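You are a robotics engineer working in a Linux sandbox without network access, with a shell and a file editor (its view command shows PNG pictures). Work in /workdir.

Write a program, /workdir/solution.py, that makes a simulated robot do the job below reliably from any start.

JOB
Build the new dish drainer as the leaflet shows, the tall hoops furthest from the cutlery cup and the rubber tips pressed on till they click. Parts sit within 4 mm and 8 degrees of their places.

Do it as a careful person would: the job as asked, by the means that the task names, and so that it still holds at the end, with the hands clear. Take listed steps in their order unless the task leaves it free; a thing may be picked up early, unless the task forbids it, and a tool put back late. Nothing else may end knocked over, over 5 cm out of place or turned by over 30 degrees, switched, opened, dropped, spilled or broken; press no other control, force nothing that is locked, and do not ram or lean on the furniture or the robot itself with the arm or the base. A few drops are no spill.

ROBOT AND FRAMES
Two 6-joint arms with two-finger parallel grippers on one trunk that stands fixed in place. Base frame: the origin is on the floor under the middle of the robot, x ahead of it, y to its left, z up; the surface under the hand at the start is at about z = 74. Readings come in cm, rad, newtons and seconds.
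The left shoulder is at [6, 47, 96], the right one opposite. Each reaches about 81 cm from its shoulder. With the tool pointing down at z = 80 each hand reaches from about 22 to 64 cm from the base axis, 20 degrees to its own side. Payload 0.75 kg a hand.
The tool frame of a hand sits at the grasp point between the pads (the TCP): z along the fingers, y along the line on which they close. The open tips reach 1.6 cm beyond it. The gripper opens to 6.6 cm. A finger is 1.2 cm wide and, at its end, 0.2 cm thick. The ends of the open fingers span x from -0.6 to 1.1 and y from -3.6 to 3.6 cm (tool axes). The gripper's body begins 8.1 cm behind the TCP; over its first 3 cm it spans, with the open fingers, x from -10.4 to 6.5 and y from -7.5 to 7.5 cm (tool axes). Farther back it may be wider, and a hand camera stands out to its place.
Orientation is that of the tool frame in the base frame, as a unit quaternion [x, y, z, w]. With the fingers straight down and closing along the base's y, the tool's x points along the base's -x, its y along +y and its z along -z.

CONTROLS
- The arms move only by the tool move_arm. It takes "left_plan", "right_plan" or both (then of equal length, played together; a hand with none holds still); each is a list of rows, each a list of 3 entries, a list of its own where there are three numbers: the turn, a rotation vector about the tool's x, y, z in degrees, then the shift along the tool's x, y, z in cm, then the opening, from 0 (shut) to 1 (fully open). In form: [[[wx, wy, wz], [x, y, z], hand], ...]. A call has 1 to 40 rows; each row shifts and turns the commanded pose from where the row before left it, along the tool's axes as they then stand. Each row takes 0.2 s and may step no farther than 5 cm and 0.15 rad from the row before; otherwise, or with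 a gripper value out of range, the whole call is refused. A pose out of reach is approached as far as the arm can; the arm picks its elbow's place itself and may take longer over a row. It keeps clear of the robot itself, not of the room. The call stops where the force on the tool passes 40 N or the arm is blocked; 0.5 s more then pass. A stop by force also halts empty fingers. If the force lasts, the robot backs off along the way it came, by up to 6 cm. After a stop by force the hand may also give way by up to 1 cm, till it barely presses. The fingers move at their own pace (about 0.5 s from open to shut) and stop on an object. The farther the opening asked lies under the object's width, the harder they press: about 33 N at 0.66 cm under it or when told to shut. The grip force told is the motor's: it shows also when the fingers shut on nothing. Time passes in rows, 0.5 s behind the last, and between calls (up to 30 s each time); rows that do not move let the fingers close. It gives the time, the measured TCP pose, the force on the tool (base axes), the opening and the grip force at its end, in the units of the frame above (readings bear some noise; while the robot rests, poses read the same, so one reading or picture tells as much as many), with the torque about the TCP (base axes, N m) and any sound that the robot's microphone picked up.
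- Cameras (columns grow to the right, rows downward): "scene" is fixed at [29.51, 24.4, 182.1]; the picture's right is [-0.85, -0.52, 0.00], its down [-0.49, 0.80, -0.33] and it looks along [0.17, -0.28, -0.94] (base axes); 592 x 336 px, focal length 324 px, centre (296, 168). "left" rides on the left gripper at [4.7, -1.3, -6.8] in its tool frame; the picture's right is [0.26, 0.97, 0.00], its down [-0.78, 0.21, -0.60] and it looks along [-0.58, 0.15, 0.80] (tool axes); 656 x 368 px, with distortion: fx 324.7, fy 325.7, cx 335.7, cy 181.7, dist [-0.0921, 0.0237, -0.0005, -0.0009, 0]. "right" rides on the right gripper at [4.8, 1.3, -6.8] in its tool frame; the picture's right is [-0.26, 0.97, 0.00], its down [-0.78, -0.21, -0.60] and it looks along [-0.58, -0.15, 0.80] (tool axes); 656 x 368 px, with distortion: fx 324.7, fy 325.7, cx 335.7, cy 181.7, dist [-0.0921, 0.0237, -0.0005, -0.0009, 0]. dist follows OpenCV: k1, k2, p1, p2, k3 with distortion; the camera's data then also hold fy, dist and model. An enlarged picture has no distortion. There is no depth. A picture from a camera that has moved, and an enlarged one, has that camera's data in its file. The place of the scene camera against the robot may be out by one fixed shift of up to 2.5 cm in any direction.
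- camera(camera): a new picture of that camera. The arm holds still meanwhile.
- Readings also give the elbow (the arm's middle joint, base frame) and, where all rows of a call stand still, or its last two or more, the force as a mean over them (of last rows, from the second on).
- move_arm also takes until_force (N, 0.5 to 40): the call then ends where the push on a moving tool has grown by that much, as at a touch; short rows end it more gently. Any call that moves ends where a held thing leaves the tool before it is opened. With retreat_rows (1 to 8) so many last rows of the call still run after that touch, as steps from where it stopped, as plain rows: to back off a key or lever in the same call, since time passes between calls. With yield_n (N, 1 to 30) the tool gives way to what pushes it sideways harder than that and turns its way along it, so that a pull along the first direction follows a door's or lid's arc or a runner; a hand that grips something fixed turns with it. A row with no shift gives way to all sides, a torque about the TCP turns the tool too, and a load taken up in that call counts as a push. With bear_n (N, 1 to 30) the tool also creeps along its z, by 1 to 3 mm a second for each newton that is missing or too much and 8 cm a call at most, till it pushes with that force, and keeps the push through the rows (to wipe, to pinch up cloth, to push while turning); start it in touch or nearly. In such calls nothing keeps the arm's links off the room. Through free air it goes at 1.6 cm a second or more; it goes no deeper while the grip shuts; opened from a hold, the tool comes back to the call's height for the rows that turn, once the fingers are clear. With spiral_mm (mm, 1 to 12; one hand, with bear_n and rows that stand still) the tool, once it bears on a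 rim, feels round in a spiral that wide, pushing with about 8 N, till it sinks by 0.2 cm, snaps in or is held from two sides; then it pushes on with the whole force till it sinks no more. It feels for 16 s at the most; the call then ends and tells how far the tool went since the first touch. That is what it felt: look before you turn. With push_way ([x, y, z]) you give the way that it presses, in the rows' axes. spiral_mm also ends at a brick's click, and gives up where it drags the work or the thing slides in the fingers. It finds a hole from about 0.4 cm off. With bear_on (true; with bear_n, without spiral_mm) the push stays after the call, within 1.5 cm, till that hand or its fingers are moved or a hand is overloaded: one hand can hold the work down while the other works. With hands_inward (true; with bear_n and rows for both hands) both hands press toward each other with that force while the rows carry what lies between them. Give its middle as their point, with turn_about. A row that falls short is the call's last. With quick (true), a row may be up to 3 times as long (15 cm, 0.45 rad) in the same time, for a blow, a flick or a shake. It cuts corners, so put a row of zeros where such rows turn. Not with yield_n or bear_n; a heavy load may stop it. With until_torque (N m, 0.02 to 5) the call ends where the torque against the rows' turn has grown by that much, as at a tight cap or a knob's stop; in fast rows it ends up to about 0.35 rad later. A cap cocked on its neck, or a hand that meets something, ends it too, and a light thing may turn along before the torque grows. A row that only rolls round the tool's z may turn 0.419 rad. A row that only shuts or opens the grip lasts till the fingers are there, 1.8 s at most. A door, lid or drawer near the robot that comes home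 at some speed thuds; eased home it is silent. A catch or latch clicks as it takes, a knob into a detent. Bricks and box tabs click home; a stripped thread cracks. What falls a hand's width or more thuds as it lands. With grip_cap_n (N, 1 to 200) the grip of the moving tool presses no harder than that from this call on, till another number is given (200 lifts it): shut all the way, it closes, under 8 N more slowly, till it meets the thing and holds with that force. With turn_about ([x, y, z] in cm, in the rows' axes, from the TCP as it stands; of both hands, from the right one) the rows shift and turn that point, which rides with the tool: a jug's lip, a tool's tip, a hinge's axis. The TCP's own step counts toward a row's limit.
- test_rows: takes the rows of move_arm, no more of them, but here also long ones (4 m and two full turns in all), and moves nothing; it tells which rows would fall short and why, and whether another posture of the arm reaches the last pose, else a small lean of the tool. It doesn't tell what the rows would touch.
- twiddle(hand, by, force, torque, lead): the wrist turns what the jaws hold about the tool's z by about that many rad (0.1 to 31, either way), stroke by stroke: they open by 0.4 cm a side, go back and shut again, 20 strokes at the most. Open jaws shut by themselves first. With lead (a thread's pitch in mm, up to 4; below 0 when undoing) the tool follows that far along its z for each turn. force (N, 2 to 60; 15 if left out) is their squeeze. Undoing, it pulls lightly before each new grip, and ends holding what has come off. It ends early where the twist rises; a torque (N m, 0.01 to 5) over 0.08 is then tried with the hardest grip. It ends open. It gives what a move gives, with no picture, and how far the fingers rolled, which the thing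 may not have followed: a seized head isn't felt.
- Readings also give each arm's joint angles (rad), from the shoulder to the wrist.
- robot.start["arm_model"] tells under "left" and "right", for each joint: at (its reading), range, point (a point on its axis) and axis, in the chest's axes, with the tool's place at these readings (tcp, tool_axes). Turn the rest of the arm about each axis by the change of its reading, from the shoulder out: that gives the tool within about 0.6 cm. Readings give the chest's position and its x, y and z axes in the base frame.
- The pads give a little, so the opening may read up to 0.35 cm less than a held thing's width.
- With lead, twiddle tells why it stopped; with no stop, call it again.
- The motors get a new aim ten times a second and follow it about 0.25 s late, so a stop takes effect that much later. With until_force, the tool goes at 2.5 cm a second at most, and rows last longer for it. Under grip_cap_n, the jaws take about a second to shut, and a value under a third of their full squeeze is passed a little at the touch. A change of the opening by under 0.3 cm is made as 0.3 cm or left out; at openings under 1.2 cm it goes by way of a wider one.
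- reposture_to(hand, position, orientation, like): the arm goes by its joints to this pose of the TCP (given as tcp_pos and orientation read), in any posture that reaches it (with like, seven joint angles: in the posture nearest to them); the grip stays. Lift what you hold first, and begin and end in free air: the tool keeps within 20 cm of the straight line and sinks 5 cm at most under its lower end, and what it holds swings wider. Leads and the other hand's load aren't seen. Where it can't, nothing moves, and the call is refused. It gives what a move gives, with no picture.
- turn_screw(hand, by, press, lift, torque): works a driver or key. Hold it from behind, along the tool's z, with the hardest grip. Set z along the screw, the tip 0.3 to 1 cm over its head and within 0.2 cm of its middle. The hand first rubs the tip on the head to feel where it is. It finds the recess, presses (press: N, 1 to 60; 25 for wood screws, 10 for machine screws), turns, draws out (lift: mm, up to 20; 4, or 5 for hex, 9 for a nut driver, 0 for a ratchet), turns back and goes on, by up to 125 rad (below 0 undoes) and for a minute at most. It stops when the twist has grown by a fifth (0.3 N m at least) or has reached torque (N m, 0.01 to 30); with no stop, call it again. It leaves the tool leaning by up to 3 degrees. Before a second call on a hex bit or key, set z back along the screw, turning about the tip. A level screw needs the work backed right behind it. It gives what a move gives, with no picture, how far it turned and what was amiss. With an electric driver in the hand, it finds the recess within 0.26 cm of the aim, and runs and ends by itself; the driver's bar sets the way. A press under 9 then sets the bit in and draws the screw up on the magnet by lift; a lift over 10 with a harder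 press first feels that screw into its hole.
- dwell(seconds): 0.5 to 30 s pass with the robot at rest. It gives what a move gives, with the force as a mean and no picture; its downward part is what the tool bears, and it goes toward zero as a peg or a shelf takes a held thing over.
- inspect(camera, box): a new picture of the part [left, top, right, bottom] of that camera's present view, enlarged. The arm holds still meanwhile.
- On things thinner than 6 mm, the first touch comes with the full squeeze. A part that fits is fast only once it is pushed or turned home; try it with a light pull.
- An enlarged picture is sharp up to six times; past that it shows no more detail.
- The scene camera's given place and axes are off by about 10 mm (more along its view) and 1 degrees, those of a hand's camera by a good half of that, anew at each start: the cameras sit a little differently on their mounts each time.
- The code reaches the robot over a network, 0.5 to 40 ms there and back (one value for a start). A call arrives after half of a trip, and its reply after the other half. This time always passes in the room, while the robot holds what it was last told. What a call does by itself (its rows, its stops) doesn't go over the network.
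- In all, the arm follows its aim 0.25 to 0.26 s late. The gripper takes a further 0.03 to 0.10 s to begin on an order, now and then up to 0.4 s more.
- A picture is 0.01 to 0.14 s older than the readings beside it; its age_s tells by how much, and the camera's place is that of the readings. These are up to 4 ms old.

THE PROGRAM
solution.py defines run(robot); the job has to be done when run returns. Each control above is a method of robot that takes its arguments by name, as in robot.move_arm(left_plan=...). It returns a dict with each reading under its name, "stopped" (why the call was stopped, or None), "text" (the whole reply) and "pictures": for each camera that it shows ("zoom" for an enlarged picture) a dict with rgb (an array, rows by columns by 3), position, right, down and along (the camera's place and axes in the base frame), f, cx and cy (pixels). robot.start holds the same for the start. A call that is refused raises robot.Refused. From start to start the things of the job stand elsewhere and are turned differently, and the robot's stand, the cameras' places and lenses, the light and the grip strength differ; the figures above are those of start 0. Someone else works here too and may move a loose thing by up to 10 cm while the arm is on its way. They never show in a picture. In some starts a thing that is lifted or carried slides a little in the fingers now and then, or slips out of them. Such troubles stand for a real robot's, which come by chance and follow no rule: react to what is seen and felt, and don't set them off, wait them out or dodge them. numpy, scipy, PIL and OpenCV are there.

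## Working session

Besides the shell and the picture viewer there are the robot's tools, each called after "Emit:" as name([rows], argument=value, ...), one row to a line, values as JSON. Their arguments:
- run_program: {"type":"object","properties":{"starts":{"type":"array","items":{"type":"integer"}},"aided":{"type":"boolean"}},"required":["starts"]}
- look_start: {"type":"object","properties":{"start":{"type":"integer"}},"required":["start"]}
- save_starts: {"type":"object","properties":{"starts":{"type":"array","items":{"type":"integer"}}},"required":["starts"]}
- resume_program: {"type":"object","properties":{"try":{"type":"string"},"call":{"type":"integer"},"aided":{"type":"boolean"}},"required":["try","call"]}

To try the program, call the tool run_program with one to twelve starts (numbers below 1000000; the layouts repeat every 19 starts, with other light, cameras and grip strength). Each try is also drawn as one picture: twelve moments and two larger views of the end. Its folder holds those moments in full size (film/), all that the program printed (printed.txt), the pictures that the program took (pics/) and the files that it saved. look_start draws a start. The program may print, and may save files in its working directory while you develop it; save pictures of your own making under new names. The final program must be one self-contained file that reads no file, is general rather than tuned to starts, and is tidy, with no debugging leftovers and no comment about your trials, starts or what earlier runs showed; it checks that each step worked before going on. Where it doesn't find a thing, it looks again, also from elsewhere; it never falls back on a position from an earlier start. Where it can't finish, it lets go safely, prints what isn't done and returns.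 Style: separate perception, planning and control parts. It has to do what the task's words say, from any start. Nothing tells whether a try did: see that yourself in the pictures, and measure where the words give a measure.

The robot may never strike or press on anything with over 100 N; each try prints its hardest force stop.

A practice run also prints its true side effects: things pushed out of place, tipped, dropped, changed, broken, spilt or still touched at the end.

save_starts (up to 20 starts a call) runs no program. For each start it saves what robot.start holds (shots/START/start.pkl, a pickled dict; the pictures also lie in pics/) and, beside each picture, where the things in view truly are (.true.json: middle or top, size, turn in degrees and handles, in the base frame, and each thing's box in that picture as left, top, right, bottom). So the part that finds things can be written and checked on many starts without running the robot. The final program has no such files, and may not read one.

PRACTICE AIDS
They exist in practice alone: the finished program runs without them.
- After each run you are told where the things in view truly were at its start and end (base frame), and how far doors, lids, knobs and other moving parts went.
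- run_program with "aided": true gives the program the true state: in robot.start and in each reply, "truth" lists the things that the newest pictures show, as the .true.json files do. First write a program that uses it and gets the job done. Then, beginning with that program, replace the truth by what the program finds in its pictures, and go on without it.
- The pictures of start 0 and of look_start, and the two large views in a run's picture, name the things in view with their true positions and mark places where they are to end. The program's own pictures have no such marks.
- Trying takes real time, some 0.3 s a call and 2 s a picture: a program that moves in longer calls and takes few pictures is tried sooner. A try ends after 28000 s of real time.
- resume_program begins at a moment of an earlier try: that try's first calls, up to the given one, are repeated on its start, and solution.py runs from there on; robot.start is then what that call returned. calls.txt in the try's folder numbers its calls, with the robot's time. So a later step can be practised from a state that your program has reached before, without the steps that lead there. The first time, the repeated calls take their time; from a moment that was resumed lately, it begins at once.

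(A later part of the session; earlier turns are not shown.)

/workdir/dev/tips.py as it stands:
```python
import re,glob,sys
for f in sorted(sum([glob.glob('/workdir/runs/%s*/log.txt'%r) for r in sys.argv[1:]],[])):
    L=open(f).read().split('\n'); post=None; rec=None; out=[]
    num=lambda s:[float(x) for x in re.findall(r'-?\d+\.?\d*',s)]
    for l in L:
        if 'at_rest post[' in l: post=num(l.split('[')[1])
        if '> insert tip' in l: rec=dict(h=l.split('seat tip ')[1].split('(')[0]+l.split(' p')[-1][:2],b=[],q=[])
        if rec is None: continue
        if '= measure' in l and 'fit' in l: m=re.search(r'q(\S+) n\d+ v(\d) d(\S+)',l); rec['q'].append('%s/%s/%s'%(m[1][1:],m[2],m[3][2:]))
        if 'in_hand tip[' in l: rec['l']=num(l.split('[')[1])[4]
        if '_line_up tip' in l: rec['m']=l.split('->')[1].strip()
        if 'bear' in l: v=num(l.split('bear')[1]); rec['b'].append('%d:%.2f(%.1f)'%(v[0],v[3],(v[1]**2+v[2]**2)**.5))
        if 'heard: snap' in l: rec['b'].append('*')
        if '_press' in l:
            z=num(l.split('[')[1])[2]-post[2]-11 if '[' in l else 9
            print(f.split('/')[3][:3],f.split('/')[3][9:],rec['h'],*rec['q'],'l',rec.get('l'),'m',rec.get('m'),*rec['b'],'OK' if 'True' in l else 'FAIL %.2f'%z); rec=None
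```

Emit:
run_program(starts=[140,141,142,143,144,145,146,148])

```text
start 140: the program ran to its end; ended at 2364 s after 1172 calls; force stops 0; side effects: none; picture: runs/044_start140/film.png
truly, at the start (base frame, cm): drainer deck middle [52.5, 5.2, 75.5], turned -91.0 degrees; tall plate hoop middle [55.8, 50.2, 79.3], turned -88.0 degrees; tall plate hoop middle [40.8, 41.0, 79.3], turned -88.0 degrees; tall plate hoop middle [56.2, 41.6, 79.3], turned -88.0 degrees; tall plate hoop middle [40.4, 49.6, 79.3], turned -88.0 degrees; low saucer hoop middle [56.0, 45.9, 77.6], turned -88.0 degrees; low saucer hoop middle [40.9, 36.7, 77.6], turned -88.0 degrees; low saucer hoop middle [56.3, 37.4, 77.6], turned -88.0 degrees; low saucer hoop middle [40.6, 45.3, 77.6], turned -88.0 degrees; beech drainer handle middle [56.5, 33.1, 77.4], turned -88.0 degrees; beech drainer handle middle [41.1, 32.4, 77.4], turned -88.0 degrees; beech glass post middle [62.7, -18.9, 80.4], turned -92.0 degrees; beech glass post middle [62.5, -24.4, 80.4], turned -92.0 degrees; beech glass post middle [62.4, -29.9, 80.4], turned -92.0 degrees; black cutlery cup middle [50.3, -20.6, 78.4], turned -92.0 degrees; teal cutlery divider middle [55.5, -32.7, 79.3], turned -92.0 degrees
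truly, at the end (base frame, cm): drainer deck middle [49.5, 4.0, 75.5], turned -97.0 degrees; tall plate hoop middle [46.3, 11.5, 80.3], turned 83.0 degrees; tall plate hoop middle [46.7, 14.3, 80.3], turned 83.0 degrees; tall plate hoop middle [46.1, 9.1, 80.3], turned 83.0 degrees; tall plate hoop middle [47.0, 16.9, 80.3], turned 83.0 degrees; low saucer hoop middle [45.2, 1.4, 78.6], turned 83.0 degrees; low saucer hoop middle [45.5, 4.0, 78.6], turned 83.0 degrees; low saucer hoop middle [44.9, -1.2, 78.6], turned -97.0 degrees; low saucer hoop middle [45.8, 6.6, 78.6], turned 83.0 degrees; beech drainer handle middle [47.7, -11.9, 78.4], turned 84.0 degrees; beech drainer handle middle [51.4, 19.9, 78.4], turned -97.0 degrees; beech glass post middle [58.9, 14.0, 81.4], turned 36.0 degrees; beech glass post middle [57.2, -0.8, 81.4], turned -7.0 degrees; beech glass post middle [58.1, 6.6, 81.4], turned -8.0 degrees; black cutlery cup middle [43.8, -6.3, 79.4], turned 83.0 degrees; teal cutlery divider middle [43.9, -6.3, 80.7], turned 84.0 degrees

start 141: the program ran to its end; ended at 2038 s after 1085 calls; force stops 0; side effects: none; picture: runs/044_start141/film.png
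truly, at the start (base frame, cm): drainer deck middle [48.2, -3.5, 75.5], turned -91.0 degrees; tall plate hoop middle [51.3, 37.8, 79.3], turned -90.0 degrees; tall plate hoop middle [35.9, 29.3, 79.3], turned -90.0 degrees; tall plate hoop middle [51.3, 29.2, 79.3], turned -90.0 degrees; tall plate hoop middle [35.9, 37.9, 79.3], turned -90.0 degrees; low saucer hoop middle [51.3, 33.5, 77.6], turned -90.0 degrees; low saucer hoop middle [35.9, 25.0, 77.6], turned -90.0 degrees; low saucer hoop middle [51.3, 24.9, 77.6], turned -90.0 degrees; low saucer hoop middle [35.9, 33.6, 77.6], turned -90.0 degrees; beech drainer handle middle [51.3, 20.6, 77.4], turned -90.0 degrees; beech drainer handle middle [35.9, 20.7, 77.4], turned -90.0 degrees; beech glass post middle [57.8, -27.4, 80.4], turned -86.0 degrees; beech glass post middle [58.2, -32.9, 80.4], turned -86.0 degrees; beech glass post middle [58.6, -38.4, 80.4], turned -86.0 degrees; black cutlery cup middle [45.7, -30.4, 78.4], turned -86.0 degrees; teal cutlery divider middle [52.1, -41.9, 79.3], turned -86.0 degrees
truly, at the end (base frame, cm): drainer deck middle [48.2, -3.5, 75.5], turned -91.0 degrees; tall plate hoop middle [44.3, 3.6, 80.3], turned -91.0 degrees; tall plate hoop middle [44.4, 6.2, 80.3], turned 89.0 degrees; tall plate hoop middle [44.3, 1.0, 80.3], turned -91.0 degrees; tall plate hoop middle [44.4, 8.8, 80.3], turned -91.0 degrees; low saucer hoop middle [44.0, -9.1, 78.6], turned -91.0 degrees; low saucer hoop middle [44.1, -3.9, 78.6], turned 88.0 degrees; low saucer hoop middle [44.1, -6.5, 78.6], turned -91.0 degrees; low saucer hoop middle [44.2, -1.2, 78.6], turned 89.0 degrees; beech drainer handle middle [47.8, -19.5, 78.4], turned 89.0 degrees; beech drainer handle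 middle [48.6, 12.5, 78.4], turned 89.0 degrees; beech glass post middle [56.5, -0.2, 81.4], turned 30.0 degrees; beech glass post middle [56.3, -7.7, 81.4], turned -62.0 degrees; beech glass post middle [56.7, 7.3, 81.4], turned -73.0 degrees; black cutlery cup middle [43.5, -14.3, 79.4], turned -91.0 degrees; teal cutlery divider middle [43.5, -14.3, 80.7], turned 89.0 degrees

start 142: the program ran to its end; ended at 2723 s after 1394 calls; force stops 0; side effects: none; picture: runs/044_start142/film.png
truly, at the start (base frame, cm): drainer deck middle [53.5, -14.5, 75.5], turned -87.0 degrees; tall plate hoop middle [59.5, 28.4, 79.3], turned -91.0 degrees; tall plate hoop middle [43.9, 20.2, 79.3], turned -91.0 degrees; tall plate hoop middle [59.3, 19.8, 79.3], turned -91.0 degrees; tall plate hoop middle [44.1, 28.8, 79.3], turned -91.0 degrees; low saucer hoop middle [59.4, 24.1, 77.6], turned -91.0 degrees; low saucer hoop middle [43.8, 15.9, 77.6], turned -91.0 degrees; low saucer hoop middle [59.2, 15.5, 77.6], turned -91.0 degrees; low saucer hoop middle [44.0, 24.5, 77.6], turned -91.0 degrees; beech drainer handle middle [59.1, 11.2, 77.4], turned -91.0 degrees; beech drainer handle middle [43.7, 11.6, 77.4], turned -91.0 degrees; beech glass post middle [62.1, -38.8, 80.4], turned -90.0 degrees; beech glass post middle [62.1, -44.3, 80.4], turned -90.0 degrees; beech glass post middle [62.1, -49.8, 80.4], turned -90.0 degrees; black cutlery cup middle [49.8, -40.8, 78.4], turned -90.0 degrees; teal cutlery divider middle [55.3, -52.8, 79.3], turned -90.0 degrees
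truly, at the end (base frame, cm): drainer deck middle [53.4, -14.5, 75.5], turned -87.0 degrees; tall plate hoop middle [49.1, -10.0, 80.3], turned 93.0 degrees; tall plate hoop middle [48.6, -2.2, 80.3], turned 93.0 degrees; tall plate hoop middle [49.0, -7.4, 80.3], turned 93.0 degrees; tall plate hoop middle [48.8, -4.8, 80.3], turned -87.0 degrees; low saucer hoop middle [49.7, -20.4, 78.6], turned 93.0 degrees; low saucer hoop middle [49.3, -12.6, 78.6], turned -87.0 degrees; low saucer hoop middle [49.5, -17.8, 78.6], turned 93.0 degrees; low saucer hoop middle [49.4, -15.2, 78.6], turned 94.0 degrees; beech drainer handle middle [54.3, -30.5, 78.4], turned 93.0 degrees; beech drainer handle middle [52.5, 1.6, 78.4], turned -87.0 degrees; beech glass post middle [61.0, -3.0, 81.4], turned 33.0 degrees; beech glass post middle [61.4, -10.5, 81.4], turned -68.0 degrees; beech glass post middle [61.8, -18.0, 81.4], turned -56.0 degrees; black cutlery cup middle [49.5, -25.8, 79.4], turned -87.0 degrees; teal cutlery divider middle [49.5, -25.8, 80.7], turned -87.0 degrees

start 143: the program ran to its end; ended at 2001 s after 1104 calls; force stops 0; side effects: none; picture: runs/044_start143/film.png
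truly, at the start (base frame, cm): drainer deck middle [41.9, -4.9, 75.5], turned -92.0 degrees; tall plate hoop middle [49.8, 39.1, 79.3], turned -93.0 degrees; tall plate hoop middle [34.1, 31.2, 79.3], turned -93.0 degrees; tall plate hoop middle [49.5, 30.5, 79.3], turned -93.0 degrees; tall plate hoop middle [34.5, 39.8, 79.3], turned -93.0 degrees; low saucer hoop middle [49.7, 34.8, 77.6], turned -93.0 degrees; low saucer hoop middle [33.9, 26.9, 77.6], turned -93.0 degrees; low saucer hoop middle [49.3, 26.2, 77.6], turned -93.0 degrees; low saucer hoop middle [34.3, 35.5, 77.6], turned -93.0 degrees; beech drainer handle middle [49.1, 21.9, 77.4], turned -93.0 degrees; beech drainer handle middle [33.7, 22.6, 77.4], turned -93.0 degrees; beech glass post middle [52.1, -28.8, 80.4], turned -90.0 degrees; beech glass post middle [52.1, -34.3, 80.4], turned -90.0 degrees; beech glass post middle [52.1, -39.8, 80.4], turned -90.0 degrees; black cutlery cup middle [39.8, -30.8, 78.4], turned -90.0 degrees; teal cutlery divider middle [45.3, -42.8, 79.3], turned -90.0 degrees
truly, at the end (base frame, cm): drainer deck middle [41.9, -4.9, 75.5], turned -92.0 degrees; tall plate hoop middle [38.1, -0.1, 80.3], turned 88.0 degrees; tall plate hoop middle [38.3, 7.8, 80.3], turned 88.0 degrees; tall plate hoop middle [38.2, 2.5, 80.3], turned 88.0 degrees; tall plate hoop middle [38.3, 4.9, 80.3], turned -92.0 degrees; low saucer hoop middle [37.7, -10.6, 78.6], turned 88.0 degrees; low saucer hoop middle [38.0, -2.8, 78.6], turned -92.0 degrees; low saucer hoop middle [37.9, -8.0, 78.6], turned -92.0 degrees; low saucer hoop middle [37.9, -5.2, 78.6], turned 88.0 degrees; beech drainer handle middle [41.4, -20.8, 78.4], turned -92.0 degrees; beech drainer handle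 middle [42.5, 11.1, 78.4], turned 88.0 degrees; beech glass post middle [50.0, -9.1, 81.4], turned -77.0 degrees; beech glass post middle [50.5, 5.8, 81.4], turned -131.0 degrees; beech glass post middle [50.2, -1.7, 81.4], turned -168.0 degrees; black cutlery cup middle [37.1, -15.7, 79.4], turned 88.0 degrees; teal cutlery divider middle [37.1, -15.7, 80.7], turned 88.0 degrees

start 144: the program ran to its end; ended at 2322 s after 1215 calls; force stops 0; side effects: none; picture: runs/044_start144/film.png
truly, at the start (base frame, cm): drainer deck middle [52.3, 0.6, 75.5], turned -87.0 degrees; tall plate hoop middle [55.4, 41.3, 79.3], turned -89.0 degrees; tall plate hoop middle [40.1, 32.5, 79.3], turned -89.0 degrees; tall plate hoop middle [55.5, 32.7, 79.3], turned -89.0 degrees; tall plate hoop middle [40.0, 41.1, 79.3], turned -89.0 degrees; low saucer hoop middle [55.5, 37.0, 77.6], turned -89.0 degrees; low saucer hoop middle [40.2, 28.2, 77.6], turned -89.0 degrees; low saucer hoop middle [55.6, 28.4, 77.6], turned -89.0 degrees; low saucer hoop middle [40.1, 36.8, 77.6], turned -89.0 degrees; beech drainer handle middle [55.6, 24.1, 77.4], turned -89.0 degrees; beech drainer handle middle [40.2, 23.9, 77.4], turned -89.0 degrees; beech glass post middle [60.7, -23.5, 80.4], turned -90.0 degrees; beech glass post middle [60.7, -29.0, 80.4], turned -90.0 degrees; beech glass post middle [60.7, -34.5, 80.4], turned -90.0 degrees; black cutlery cup middle [48.4, -25.5, 78.4], turned -90.0 degrees; teal cutlery divider middle [53.9, -37.5, 79.3], turned -90.0 degrees
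truly, at the end (base frame, cm): drainer deck middle [52.3, 0.6, 75.5], turned -88.0 degrees; tall plate hoop middle [47.9, 7.7, 80.3], turned -88.0 degrees; tall plate hoop middle [47.8, 10.3, 80.3], turned 92.0 degrees; tall plate hoop middle [48.1, 4.8, 80.3], turned -88.0 degrees; tall plate hoop middle [47.8, 12.6, 80.3], turned 92.0 degrees; low saucer hoop middle [48.5, -5.3, 78.6], turned -88.0 degrees; low saucer hoop middle [48.3, -0.1, 78.6], turned 92.0 degrees; low saucer hoop middle [48.4, -2.7, 78.6], turned -88.0 degrees; low saucer hoop middle [48.2, 2.5, 78.6], turned 92.0 degrees; beech drainer handle middle [53.0, -15.4, 78.4], turned 92.0 degrees; beech drainer handle middle [51.6, 16.5, 78.4], turned -88.0 degrees; beech glass post middle [60.4, 4.4, 81.4], turned 16.0 degrees; beech glass post middle [60.7, -3.1, 81.4], turned -173.0 degrees; beech glass post middle [60.0, 11.9, 81.4], turned -71.0 degrees; black cutlery cup middle [48.3, -10.6, 79.4], turned 92.0 degrees; teal cutlery divider middle [48.3, -10.5, 80.7], turned 92.0 degrees

start 145: the program ran to its end; ended at 2177 s after 1147 calls; force stops 0; side effects: none; picture: runs/044_start145/film.png
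truly, at the start (base frame, cm): drainer deck middle [47.0, -4.0, 75.5], turned -91.0 degrees; tall plate hoop middle [52.1, 39.4, 79.3], turned -95.0 degrees; tall plate hoop middle [36.0, 32.3, 79.3], turned -95.0 degrees; tall plate hoop middle [51.3, 30.9, 79.3], turned -95.0 degrees; tall plate hoop middle [36.8, 40.8, 79.3], turned -95.0 degrees; low saucer hoop middle [51.7, 35.1, 77.6], turned -95.0 degrees; low saucer hoop middle [35.6, 28.0, 77.6], turned -95.0 degrees; low saucer hoop middle [50.9, 26.6, 77.6], turned -95.0 degrees; low saucer hoop middle [36.4, 36.5, 77.6], turned -95.0 degrees; beech drainer handle middle [50.5, 22.3, 77.4], turned -95.0 degrees; beech drainer handle middle [35.2, 23.7, 77.4], turned -95.0 degrees; beech glass post middle [59.1, -29.7, 80.4], turned -95.0 degrees; beech glass post middle [58.7, -35.1, 80.4], turned -95.0 degrees; beech glass post middle [58.2, -40.6, 80.4], turned -95.0 degrees; black cutlery cup middle [46.7, -30.6, 78.4], turned -95.0 degrees; black sponge dish middle [42.2, -42.3, 75.7], turned -95.0 degrees
truly, at the end (base frame, cm): drainer deck middle [47.0, -4.0, 75.5], turned -91.0 degrees; tall plate hoop middle [43.1, 0.8, 80.3], turned -91.0 degrees; tall plate hoop middle [43.2, 8.3, 80.3], turned 89.0 degrees; tall plate hoop middle [43.1, 3.1, 80.3], turned 89.0 degrees; tall plate hoop middle [43.2, 6.0, 80.3], turned 89.0 degrees; low saucer hoop middle [43.0, -9.7, 78.6], turned 89.0 degrees; low saucer hoop middle [43.0, -1.8, 78.6], turned 89.0 degrees; low saucer hoop middle [42.9, -7.0, 78.6], turned -91.0 degrees; low saucer hoop middle [43.0, -4.4, 78.6], turned 89.0 degrees; beech drainer handle middle [46.8, -20.0, 78.4], turned -91.0 degrees; beech drainer handle middle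 [47.3, 11.9, 78.4], turned 89.0 degrees; beech glass post middle [55.2, -8.1, 81.4], turned -62.0 degrees; beech glass post middle [55.4, 6.9, 81.4], turned -151.0 degrees; beech glass post middle [55.3, -0.6, 81.4], turned -152.0 degrees; black cutlery cup middle [42.4, -14.9, 79.4], turned 89.0 degrees; teal cutlery divider middle [42.4, -14.9, 80.7], turned -91.0 degrees

start 146: the program ran to its end; ended at 2080 s after 1089 calls; force stops 0; side effects: none; picture: runs/044_start146/film.png
truly, at the start (base frame, cm): drainer deck middle [48.4, 1.8, 75.5], turned -89.0 degrees; tall plate hoop middle [52.3, 44.5, 79.3], turned -89.0 degrees; tall plate hoop middle [37.1, 35.6, 79.3], turned -89.0 degrees; tall plate hoop middle [52.5, 35.9, 79.3], turned -89.0 degrees; tall plate hoop middle [37.0, 44.2, 79.3], turned -89.0 degrees; low saucer hoop middle [52.4, 40.2, 77.6], turned -89.0 degrees; low saucer hoop middle [37.2, 31.3, 77.6], turned -89.0 degrees; low saucer hoop middle [52.6, 31.6, 77.6], turned -89.0 degrees; low saucer hoop middle [37.0, 39.9, 77.6], turned -89.0 degrees; beech drainer handle middle [52.7, 27.3, 77.4], turned -89.0 degrees; beech drainer handle middle [37.3, 27.0, 77.4], turned -89.0 degrees; beech glass post middle [57.0, -23.8, 80.4], turned -94.0 degrees; beech glass post middle [56.6, -29.3, 80.4], turned -94.0 degrees; beech glass post middle [56.3, -34.8, 80.4], turned -94.0 degrees; black cutlery cup middle [44.6, -25.0, 78.4], turned -94.0 degrees; teal cutlery divider middle [49.3, -37.3, 79.3], turned -94.0 degrees
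truly, at the end (base frame, cm): drainer deck middle [48.4, 1.8, 75.5], turned -89.0 degrees; tall plate hoop middle [44.3, 8.8, 80.3], turned 91.0 degrees; tall plate hoop middle [44.2, 11.7, 80.3], turned 91.0 degrees; tall plate hoop middle [44.3, 6.2, 80.3], turned -89.0 degrees; tall plate hoop middle [44.1, 14.0, 80.3], turned -89.0 degrees; low saucer hoop middle [44.4, -1.3, 78.6], turned 91.0 degrees; low saucer hoop middle [44.4, 1.3, 78.6], turned 91.0 degrees; low saucer hoop middle [44.5, -4.0, 78.6], turned -89.0 degrees; low saucer hoop middle [44.3, 3.9, 78.6], turned 91.0 degrees; beech drainer handle middle [48.7, -14.2, 78.4], turned 91.0 degrees; beech drainer handle middle [48.1, 18.0, 78.4], turned 91.0 degrees; beech glass post middle [56.7, -2.0, 81.4], turned -90.0 degrees; beech glass post middle [56.3, 13.0, 81.4], turned -111.0 degrees; beech glass post middle [56.5, 5.5, 81.4], turned -151.0 degrees; black cutlery cup middle [44.1, -9.2, 79.4], turned -89.0 degrees; teal cutlery divider middle [44.2, -9.1, 80.7], turned 91.0 degrees

start 148: the program ran to its end; ended at 2346 s after 1281 calls; force stops 0; side effects: none; picture: runs/044_start148/film.png
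truly, at the start (base frame, cm): drainer deck middle [56.6, 1.2, 75.5], turned -91.0 degrees; tall plate hoop middle [61.2, 42.0, 79.3], turned -88.0 degrees; tall plate hoop middle [46.2, 32.8, 79.3], turned -88.0 degrees; tall plate hoop middle [61.6, 33.4, 79.3], turned -88.0 degrees; tall plate hoop middle [45.8, 41.4, 79.3], turned -88.0 degrees; low saucer hoop middle [61.4, 37.7, 77.6], turned -88.0 degrees; low saucer hoop middle [46.3, 28.5, 77.6], turned -88.0 degrees; low saucer hoop middle [61.7, 29.1, 77.6], turned -88.0 degrees; low saucer hoop middle [46.0, 37.1, 77.6], turned -88.0 degrees; beech drainer handle middle [61.9, 24.8, 77.4], turned -88.0 degrees; beech drainer handle middle [46.5, 24.2, 77.4], turned -88.0 degrees; beech glass post middle [69.0, -25.2, 80.4], turned -96.0 degrees; beech glass post middle [68.5, -30.7, 80.4], turned -96.0 degrees; beech glass post middle [67.9, -36.1, 80.4], turned -96.0 degrees; black cutlery cup middle [56.6, -25.9, 78.4], turned -96.0 degrees; teal cutlery divider middle [60.8, -38.4, 79.3], turned -96.0 degrees
truly, at the end (base frame, cm): drainer deck middle [53.7, 0.3, 75.5], turned -97.0 degrees; tall plate hoop middle [50.6, 8.0, 80.3], turned -97.0 degrees; tall plate hoop middle [50.9, 10.6, 80.3], turned -97.0 degrees; tall plate hoop middle [50.3, 5.7, 80.3], turned -97.0 degrees; tall plate hoop middle [51.2, 13.2, 80.3], turned -97.0 degrees; low saucer hoop middle [49.4, -2.3, 78.6], turned -97.0 degrees; low saucer hoop middle [49.7, 0.3, 78.6], turned -97.0 degrees; low saucer hoop middle [49.1, -4.9, 78.6], turned -97.0 degrees; low saucer hoop middle [50.0, 2.9, 78.6], turned 83.0 degrees; beech drainer handle middle [51.8, -15.6, 78.4], turned 83.0 degrees; beech drainer handle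 middle [55.5, 16.1, 78.4], turned -97.0 degrees; beech glass post middle [61.4, -4.6, 81.4], turned -15.0 degrees; beech glass post middle [63.2, 10.3, 81.4], turned -22.0 degrees; beech glass post middle [62.3, 2.8, 81.4], turned 9.0 degrees; black cutlery cup middle [48.0, -10.0, 79.4], turned 83.0 degrees; teal cutlery divider middle [48.0, -9.9, 80.7], turned -97.0 degrees
```

```bash
cd /workdir; python3 lg.py 044 -q | cut -c1-260; cat runs/044*/printed.txt; python3 dev/tips.py 044 | tail -30
```

```text
## 044_start140
check: 0.08/0.6 0.10/0.8 0.07/0.1 0.07/0.1 0.32/3.2 0.08/0.2 0.09/0.3 0.09/0.5 0.10/0.6 0.05/0.3 0.06/0.2 0.07/0.3 0.07/1.6 0.05/1.1 0.05/0.8 0.25/0.6 0.30/1.4 0.11/0.5 0.12/0.3
    @1170 PRINT The drainer is built.
   
1172 2364  END real 1445 cpu 115 mb 383
## 044_start141
check: 0.06/0.6 0.09/0.4 0.24/3.6 0.25/3.6 0.25/3.6 0.25/3.6 0.14/3.4 0.06/0.5 0.06/0.5 0.10/0.7 0.09/0.3 0.09/0.4 0.10/0.4 0.03/1.0 0.09/2.5 0.06/0.7 0.24/1.2 0.12/0.2 0.15/0.2
    @1083 PRINT The drainer is built.
   
1085 2038  END real 1268 cpu 102 mb 385
## 044_start142
5 tall hoop: pickL handR inseR 0.14 b4 b7
    @490 PRINT Looking again, as the tall hoop did not go in.
    reco inseR 0.08 b4 b7
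    @528 PRINT Looking again, as the tall hoop did not go in.
    reco inseR 0.06 0.16/0.5
7 low hoop: pickL handR inseR 0.06 b4 b7
    @687 PRINT Looking again, as the low hoop did not go in.
    reco inseR 0.09 b4 b7
    @723 PRINT Looking again, as the low hoop did not go in.
    reco inseR 0.05 b4 0.25/0.5
check: 0.13/4.2 0.25/1.1 0.09/0.3 0.06/0.5 0.07/0.5 0.10/0.5 0.11/1.0 0.14/0.6 0.16/0.7 0.20/0.5 0.11/0.4 0.07/0.6 0.22/1.0 0.05/0.7 0.06/0.6 0.12/0.7 0.32/0.4 0.23/0.4 0.27/1.3
    @1392 PRINT The drainer is built.
   
1394 2723  END real 1664 cpu 153 mb 385
## 044_start143
check: 0.12/0.6 0.11/0.2 0.03/0.5 0.26/3.8 0.07/0.5 0.06/0.4 0.19/3.3 0.03/0.3 0.18/3.4 0.16/3.6 0.04/0.4 0.05/0.6 0.06/0.3 0.05/0.2 0.05/0.5 0.03/0.6 0.15/0.4 0.09/1.4 0.16/0.2
    @1102 PRINT The drainer is built.
   
1104 2001  END real 1256 cpu 106 mb 374
## 044_start144
6 low hoop: pickL handR
    @438 PRINT Looking again, as the low hoop has slid in the fingers.
    reco handR
    @445 PRINT Looking again, as the low hoop has slid in the fingers.
    reco handR inseR 0.11 0.07/0.4
14 tip: pickR (glance q0.00 075) (q0.00 076)
    @905 PRINT Looking again, as the tip is not where it was.
    reco find surv pickR set_R pickL inseL 0.04 b6 CLICK b10 0.06/0.1 0.09/0.4
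check: 0.07/0.2 0.12/0.8 0.24/3.6 0.01/0.2 0.03/0.2 0.24/3.4 0.06/0.6 0.04/0.4 0.03/0.3 0.04/0.4 0.07/0.5 0.03/0.2 0.06/0.4 0.07/0.5 0.07/0.3 0.04/0.5 0.26/1.9 0.18/0.4 0.33/0.8
    @1213 PRINT The drainer is built.
   
1215 2322  END real 1400 cpu 123 mb 384
## 044_start145
4 tall hoop: pickL inseL 0.05 b4 b7
    @346 PRINT Looking again, as the tall hoop did not go in.
    reco inseL 0.08 0.30/2.6
15 tip: pickR (glance q0.00 077) (q0.00 078)
    @924 PRINT Looking again, as the tip is not where it was.
    reco find surv pickR inseR 0.06 b6 CLICK b10 0.08/0.3 0.12/0.3
check: 0.19/3.5 0.10/0.5 0.25/3.5 0.06/0.4 0.25/3.4 0.06/0.3 0.03/0.3 0.08/0.1 0.04/0.5 0.08/0.3 0.09/0.2 0.14/0.2 0.09/0.2 0.09/0.4 0.07/1.5 0.04/0.8 0.27/0.6 0.11/0.6 0.23/0.4
    @1145 PRINT The drainer is built.
   
1147 2177  END real 1381 cpu 107 mb 384
## 044_start146
check: 0.18/3.2 0.07/0.3 0.25/3.4 0.05/0.4 0.24/3.6 0.24/3.6 0.03/0.0 0.01/0.0 0.03/0.3 0.05/0.5 0.09/0.1 0.02/0.3 0.07/0.1 0.06/2.4 0.05/0.5 0.04/0.6 0.19/0.8 0.15/0.5 0.19/0.1
    @1087 PRINT The drainer is built.
   
1089 2080  END real 1312 cpu 107 mb 384
## 044_start148
13 tip: pickR set_R pickL inseL 0.07 b6 b10
    @892 PRINT Looking again, as the tip did not go in.
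    reco 0.09/0.3 inseL 0.06 b6 CLICK b10 0.12/0.2 0.26/1.0
check: 0.18/3.4 0.14/1.1 0.07/0.4 0.08/0.3 0.06/0.1 0.28/3.4 0.06/0.4 0.04/0.1 0.03/0.4 0.03/0.4 0.14/0.5 0.18/0.5 0.10/0.1 0.11/1.4 0.12/0.9 0.07/1.3 0.21/0.2 0.13/0.3 0.26/0.9
    @1279 PRINT The drainer is built.
   
1281 2346  END real 1442 cpu 114 mb 384
044 140 l50 .72/2/046 .76/3/070 l 1.2 m 0.01 6:0.44(0.2) * 10:0.03(0.2) OK
044 140 l20 .58/2/069 .94/4/069 l 1.3 m 0.07 * 6:0.28(0.3) OK
044 140 r49 .79/2/041 .92/5/091 l 1.9 m 0.06 6:0.50(0.2) * 10:0.05(0.1) OK
044 141 r40 .49/2/047 .05/5/065 l 1.4 m 0.09 6:0.32(0.2) * 10:0.05(0.2) OK
044 141 r49 .68/2/047 .01/4/065 l 2.2 m 0.03 6:0.50(0.1) * 10:0.08(0.1) OK
044 141 r30 .73/2/053 .10/3/062 l 0.8 m 0.06 6:0.44(0.2) * 10:0.02(0.1) OK
044 142 r29 .71/2/059 .10/5/068 l 2.6 m 0.02 6:0.48(0.2) * 10:0.10(0.1) OK
044 142 r40 .61/2/053 .91/5/083 l 0.9 m 0.05 6:0.35(0.1) * 10:0.05(0.0) OK
044 142 r20 .54/2/060 .84/5/082 l 0.7 m 0.03 6:0.48(0.2) * 10:0.09(0.0) OK
044 143 r19 .72/2/045 .91/4/063 l 0.9 m 0.05 6:0.36(0.1) * 10:-0.04(0.1) OK
044 143 r40 .53/2/065 .92/4/068 l 1.5 m 0.05 6:0.43(0.2) * 10:0.02(0.1) OK
044 143 r9  .72/2/047 .01/5/061 l 1.3 m 0.05 6:0.35(0.2) * 10:-0.09(0.2) OK
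044 144 r50 .53/2/054 .81/5/074 l 1.3 m 0.06 6:0.52(0.1) * 10:0.07(0.1) OK
044 144 l30 .71/2/054 .97/5/061 l 2.9 m 0.04 6:0.49(0.2) * 10:0.05(0.1) OK
044 144 r40 .59/2/045 .99/5/066 l 1.9 m 0.09 6:0.50(0.1) * 10:0.06(0.1) OK
044 145 r40 .63/2/054 .94/5/060 l 3.0 m 0.04 6:0.55(0.2) * 10:0.15(0.1) OK
044 145 r50 .75/2/056 .92/3/070 l 1.7 m 0.02 6:0.42(0.1) * 10:0.03(0.1) OK
044 145 r20 .67/2/051 .88/5/094 l 0.4 m 0.06 6:0.44(0.2) * 10:0.09(0.1) OK
044 146 r49 .73/2/047 .92/5/067 l 2.9 m 0.06 6:0.57(0.3) 10:0.43(0.3) * 14:0.08(0.2) OK
044 146 l19 .75/2/069 .05/4/070 l 2.2 m 0.08 6:0.42(0.2) * 10:0.04(0.1) OK
044 146 r40 .76/2/041 .00/5/066 l 1.1 m 0.02 6:0.41(0.2) * 10:0.02(0.1) OK
044 148 l49 .71/2/047 .02/5/078 l 4.7 m 0.07 6:1.17(0.3) 10:1.15(0.4) FAIL 1.23
044 148 l55 .79/2/047 .99/3/062 l 0.7 m 0.06 6:0.57(0.1) * 10:0.14(0.1) OK
044 148 l40 .66/2/059 .84/5/073 l 2.7 m 0.06 6:0.39(0.2) * 10:-0.03(0.1) OK
044 148 r50 .59/2/053 .00/5/078 l 0.9 m 0.06 6:0.45(0.2) * 10:0.04(0.1) OK
```

View /workdir/runs/044_start148/film.png

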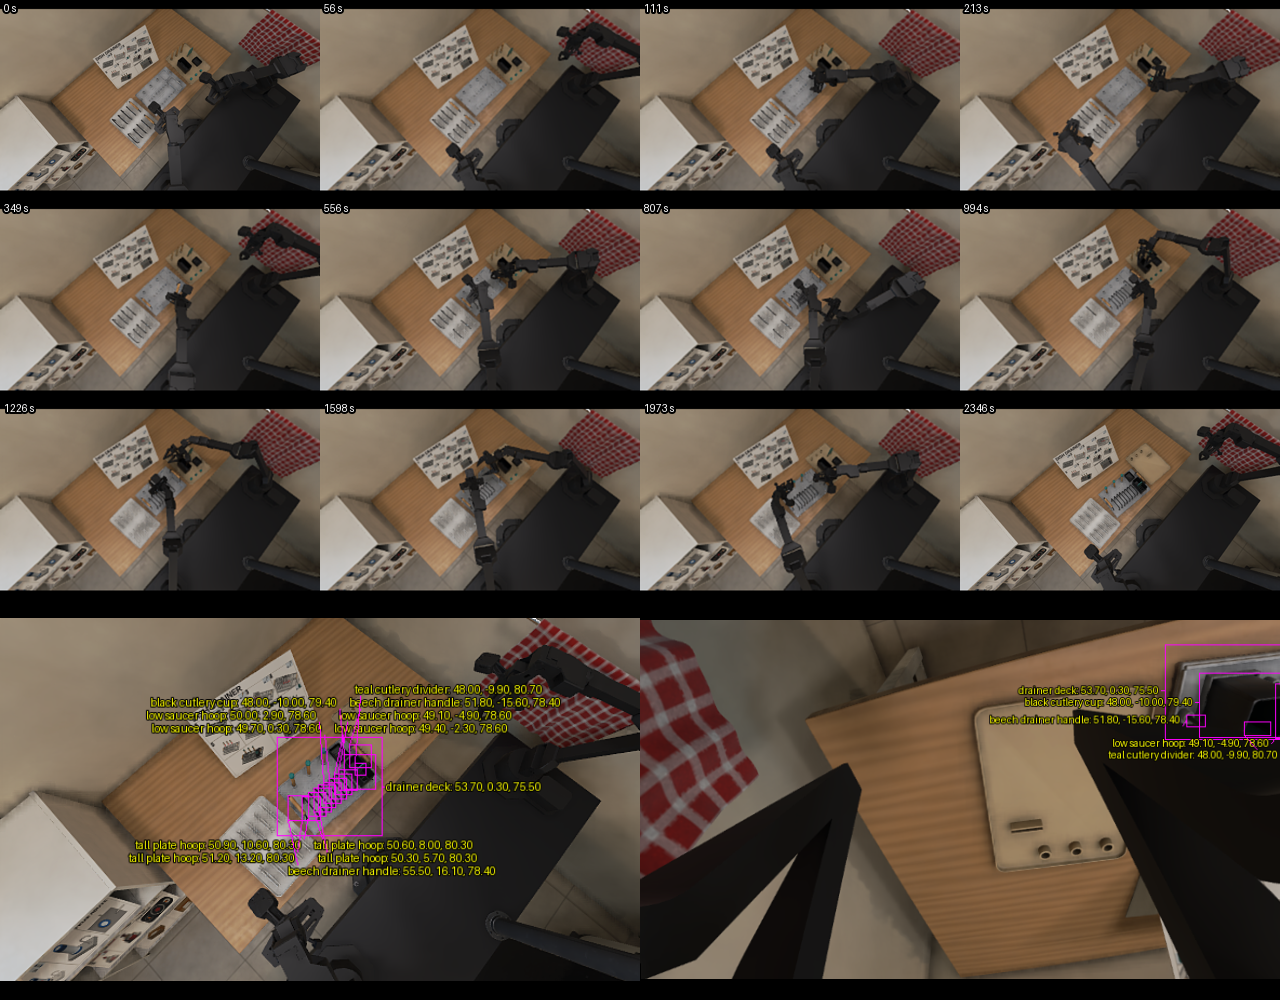

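```bash
cd /workdir; for d in runs/044_start*; do echo $d; grep SEATED $d/log.txt | tail -3 | cut -c12-; done; cat src/20_kit.py; ls runs/044_start148
```

```text
runs/044_start140
 SEATED sponge dish [ 0.1  -0.07 -0.27] lean 1.4 turn 0.6
 SEATED cup [ 0.09 -0.01 -0.06] lean 0.5 turn -0.3
 SEATED divider [-0.05  0.02  0.11] lean 0.3 turn 0.2
runs/044_start141
 SEATED sponge dish [ 0.06  0.01 -0.23] lean 1.2 turn 0.3
 SEATED cup [ 0.1   0.05 -0.04] lean 0.2 turn -0.2
 SEATED divider [-0.03  0.    0.15] lean 0.2 turn 0.1
runs/044_start142
 SEATED sponge dish [-0.11 -0.06 -0.29] lean 0.4 turn 0.4
 SEATED cup [-0.1  -0.12 -0.17] lean 0.4 turn -0.4
 SEATED divider [ 0.09 -0.05  0.25] lean 1.3 turn 0.7
runs/044_start143
 SEATED sponge dish [-0.01 -0.06 -0.14] lean 0.4 turn -0.7
 SEATED cup [ 0.02 -0.05 -0.07] lean 1.4 turn -0.0
 SEATED divider [ 0.03 -0.02  0.16] lean 0.2 turn 0.1
runs/044_start144
 SEATED sponge dish [ 0.07  0.02 -0.25] lean 1.9 turn -0.1
 SEATED cup [ 0.11  0.04 -0.14] lean 0.4 turn -0.2
 SEATED divider [-0.08 -0.11  0.3 ] lean 0.8 turn -0.2
runs/044_start145
 SEATED sponge dish [ 0.08  0.02 -0.26] lean 0.6 turn -0.1
 SEATED cup [ 0.1  -0.01 -0.04] lean 0.6 turn -0.1
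 SEATED divider [-0.06  0.03  0.22] lean 0.4 turn -0.3
runs/044_start146
 SEATED sponge dish [ 0.04  0.01 -0.19] lean 0.8 turn -0.2
 SEATED cup [ 0.1   0.08 -0.08] lean 0.5 turn -0.2
 SEATED divider [-0.02 -0.02  0.19] lean 0.1 turn -0.2
runs/044_start148
 SEATED sponge dish [ 0.06  0.04 -0.2 ] lean 0.2 turn -0.5
 SEATED cup [ 0.02  0.1  -0.08] lean 0.3 turn -0.1
 SEATED divider [-0.07  0.04  0.25] lean 0.9 turn -0.3
# ======================================================================================
# The kit. The deck's x runs along it toward the cup; each part has its origin at its foot.
# ======================================================================================
TABLE_Z = 74.0
TRAY_FLOOR, DECK_FLOOR = 0.4, 1.4
HOOP_PITCH, HOOP_SPAN, HANDLE_SPAN = 2.6, 9.0, 11.0
SOCKETS = np.array(
    [[-12.5 + HOOP_PITCH * i, -4.0 + s * HOOP_SPAN / 2, 2.9, 0.335, 0.7] for i in range(8) for s in (-1, 1)]
    + [[16.0 * end, s * HANDLE_SPAN / 2, 2.9, 0.335, 0.7] for end in (-1, 1) for s in (-1, 1)]
    + [[-10.98 + 7.495 * i, 8.18, 3.0, 0.75, 1.1] for i in range(3)])


def arch(span, height, corner):
    """The pieces of a wire bent into two legs and a bar."""
    side = [[span / 2, 0, 0]] + [[span / 2 - corner * (1 - np.cos(a)), 0, height - corner * (1 - np.sin(a))]
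                                 for a in np.linspace(0, np.pi / 2, 5)]
    line = np.array(side + [[-x, y, z] for x, y, z in side[::-1]])
    return [("black", rod(a, b, 0.275)) for a, b in zip(line, line[1:])]


# Turns: how many turns about its upright axis leave a part alike. Depth: how far it goes into its place.
# Stands: whether it may be set down on the table.
Kind = collections.namedtuple("Kind", "name turns depth stands body")
HANDLE = Kind("handle", 2, 1.6, False,
              Body(arch(HANDLE_SPAN, 5.15, 1.0) + [("beech", rod([-4.17, 0, 5.15], [4.17, 0, 5.15], 0.8, 24))]))
TALL_HOOP = Kind("tall hoop", 2, 1.6, False, Body(arch(HOOP_SPAN, 9.5, 2.0)))
LOW_HOOP = Kind("low hoop", 2, 1.6, False, Body(arch(HOOP_SPAN, 6.0, 2.0)))
POST = Kind("post", 24, 1.6, False, Body(
    [("beech", lathe([(0.68, 0), (0.68, 11.0)])), ("beech", lathe([(0.43, 11.0), (0.43, 12.05)]))], turned=True))
TIP = Kind("tip", 24, 1.1, True, Body([("teal", lathe([(0.93, 0), (0.93, 1.62), (0.62, 2.0)]))], turned=True))
DISH = Kind("sponge dish", 2, 0.9, True, Body([("black", tub([(6.95, 5.5, 0), (7.0, 5.6, 2.52)], 0.62))], hollow=True))
CUP = Kind("cup", 2, 1.2, True, Body([("black", tub([(10.95, 5.5, 0), (11.0, 5.6, 7.85)], 0.62))], hollow=True))
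DIVIDER = Kind("divider", 2, 7.6, False, Body([("teal", np.vstack(
    [block((-x, -0.18, z), (x, 0.18, z)) for x, z in [(2.4, 0), (2.4, 7.65), (1.54, 9.62), (1.25, 9.82)]]))]))
CUP_SEAT, DISH_SEAT = (11.03, -4.5), (11.03, 6.8)
# The near wall of the cup's frame, by which the deck can be taken.
LEDGE = Kind("deck", 2, 0.0, False, Body([("deck", block((-2.8, -0.16, 0), (2.8, 0.16, 1.2)))]))
LEDGE_PLACE = pose(None, [CUP_SEAT[0], CUP_SEAT[1] - 5.71, DECK_FLOOR])


def frame_walls(seat, length, top):
    half = np.array([3.18, length / 2])
    return [("deck", block((*(seat + low), DECK_FLOOR), (*(seat + high), top)))
            for side in (-1, 1) for way in np.eye(2)
            for low, high in [(-half * (1 - way) + side * way * (half - 0.33), half * (1 - way) + side * way * half)]]


DECK = Body([("deck", lathe([(r, DECK_FLOOR), (r, 3.0)], 12) + [u, v, 0]) for u, v, _, _, r in SOCKETS]
            + frame_walls(CUP_SEAT, 11.75, 2.6) + frame_walls(DISH_SEAT, 7.7, 2.25))
HOLES = Body([("hole", lathe([(r, z)]) + [u, v, 0]) for u, v, z, r, _ in SOCKETS])
DECK_PLATE = Body([("deck", block((-17.5, -12, 0), (17.5, 12, DECK_FLOOR)))])
LEAFLET = Body([("deck", np.vstack([block((-27, 14, 0), (27, 45, 0)), block((-27, 24, 32), (27, 45, 32))]))])

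# Where the trays are looked for first: their middles against the deck, and what they should hold.
TRAYS = [((-34, -2.5), [HANDLE, TALL_HOOP, LOW_HOOP]), ((31, -2), [CUP, DISH, DIVIDER, POST, TIP])]


def holder_height(kind):
    """How much of a part's foot is hidden by what keeps it upright on its tray."""
    return 0.0 if kind.stands else 1.7


class Seat:
    """The place of one part, on the deck or on the part in another seat."""

    def __init__(self, kind, position, turn=np.pi / 2, base=None):
        self.kind, self.base, self.relative = kind, base, pose(rot_z(turn), position)
        self.part = None


def leaflet_steps():
    """All seats, in the order in which they are filled."""
    handles = [Seat(HANDLE, [u, 0, DECK_FLOOR]) for u in SOCKETS[16:20:2, 0]]
    hoops = [Seat(TALL_HOOP if k < 4 else LOW_HOOP, [u, -4.0, DECK_FLOOR]) for k, u in enumerate(SOCKETS[:16:2, 0])]
    posts = [Seat(POST, [u, v, DECK_FLOOR]) for u, v in SOCKETS[[21, 20, 22], :2]]
    tips = [Seat(TIP, [0, 0, 11.0], base=post) for post in posts]
    dish, cup = Seat(DISH, [*DISH_SEAT, DECK_FLOOR]), Seat(CUP, [*CUP_SEAT, DECK_FLOOR])
    return [*handles, *hoops, *posts, *tips, dish, cup, Seat(DIVIDER, [0, 0, 0.3], base=cup)]
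calls.txt
dbg
film
film.png
fit_103.pkl
log.txt
moves.pkl
pics
printed.txt
solution.py
state
```

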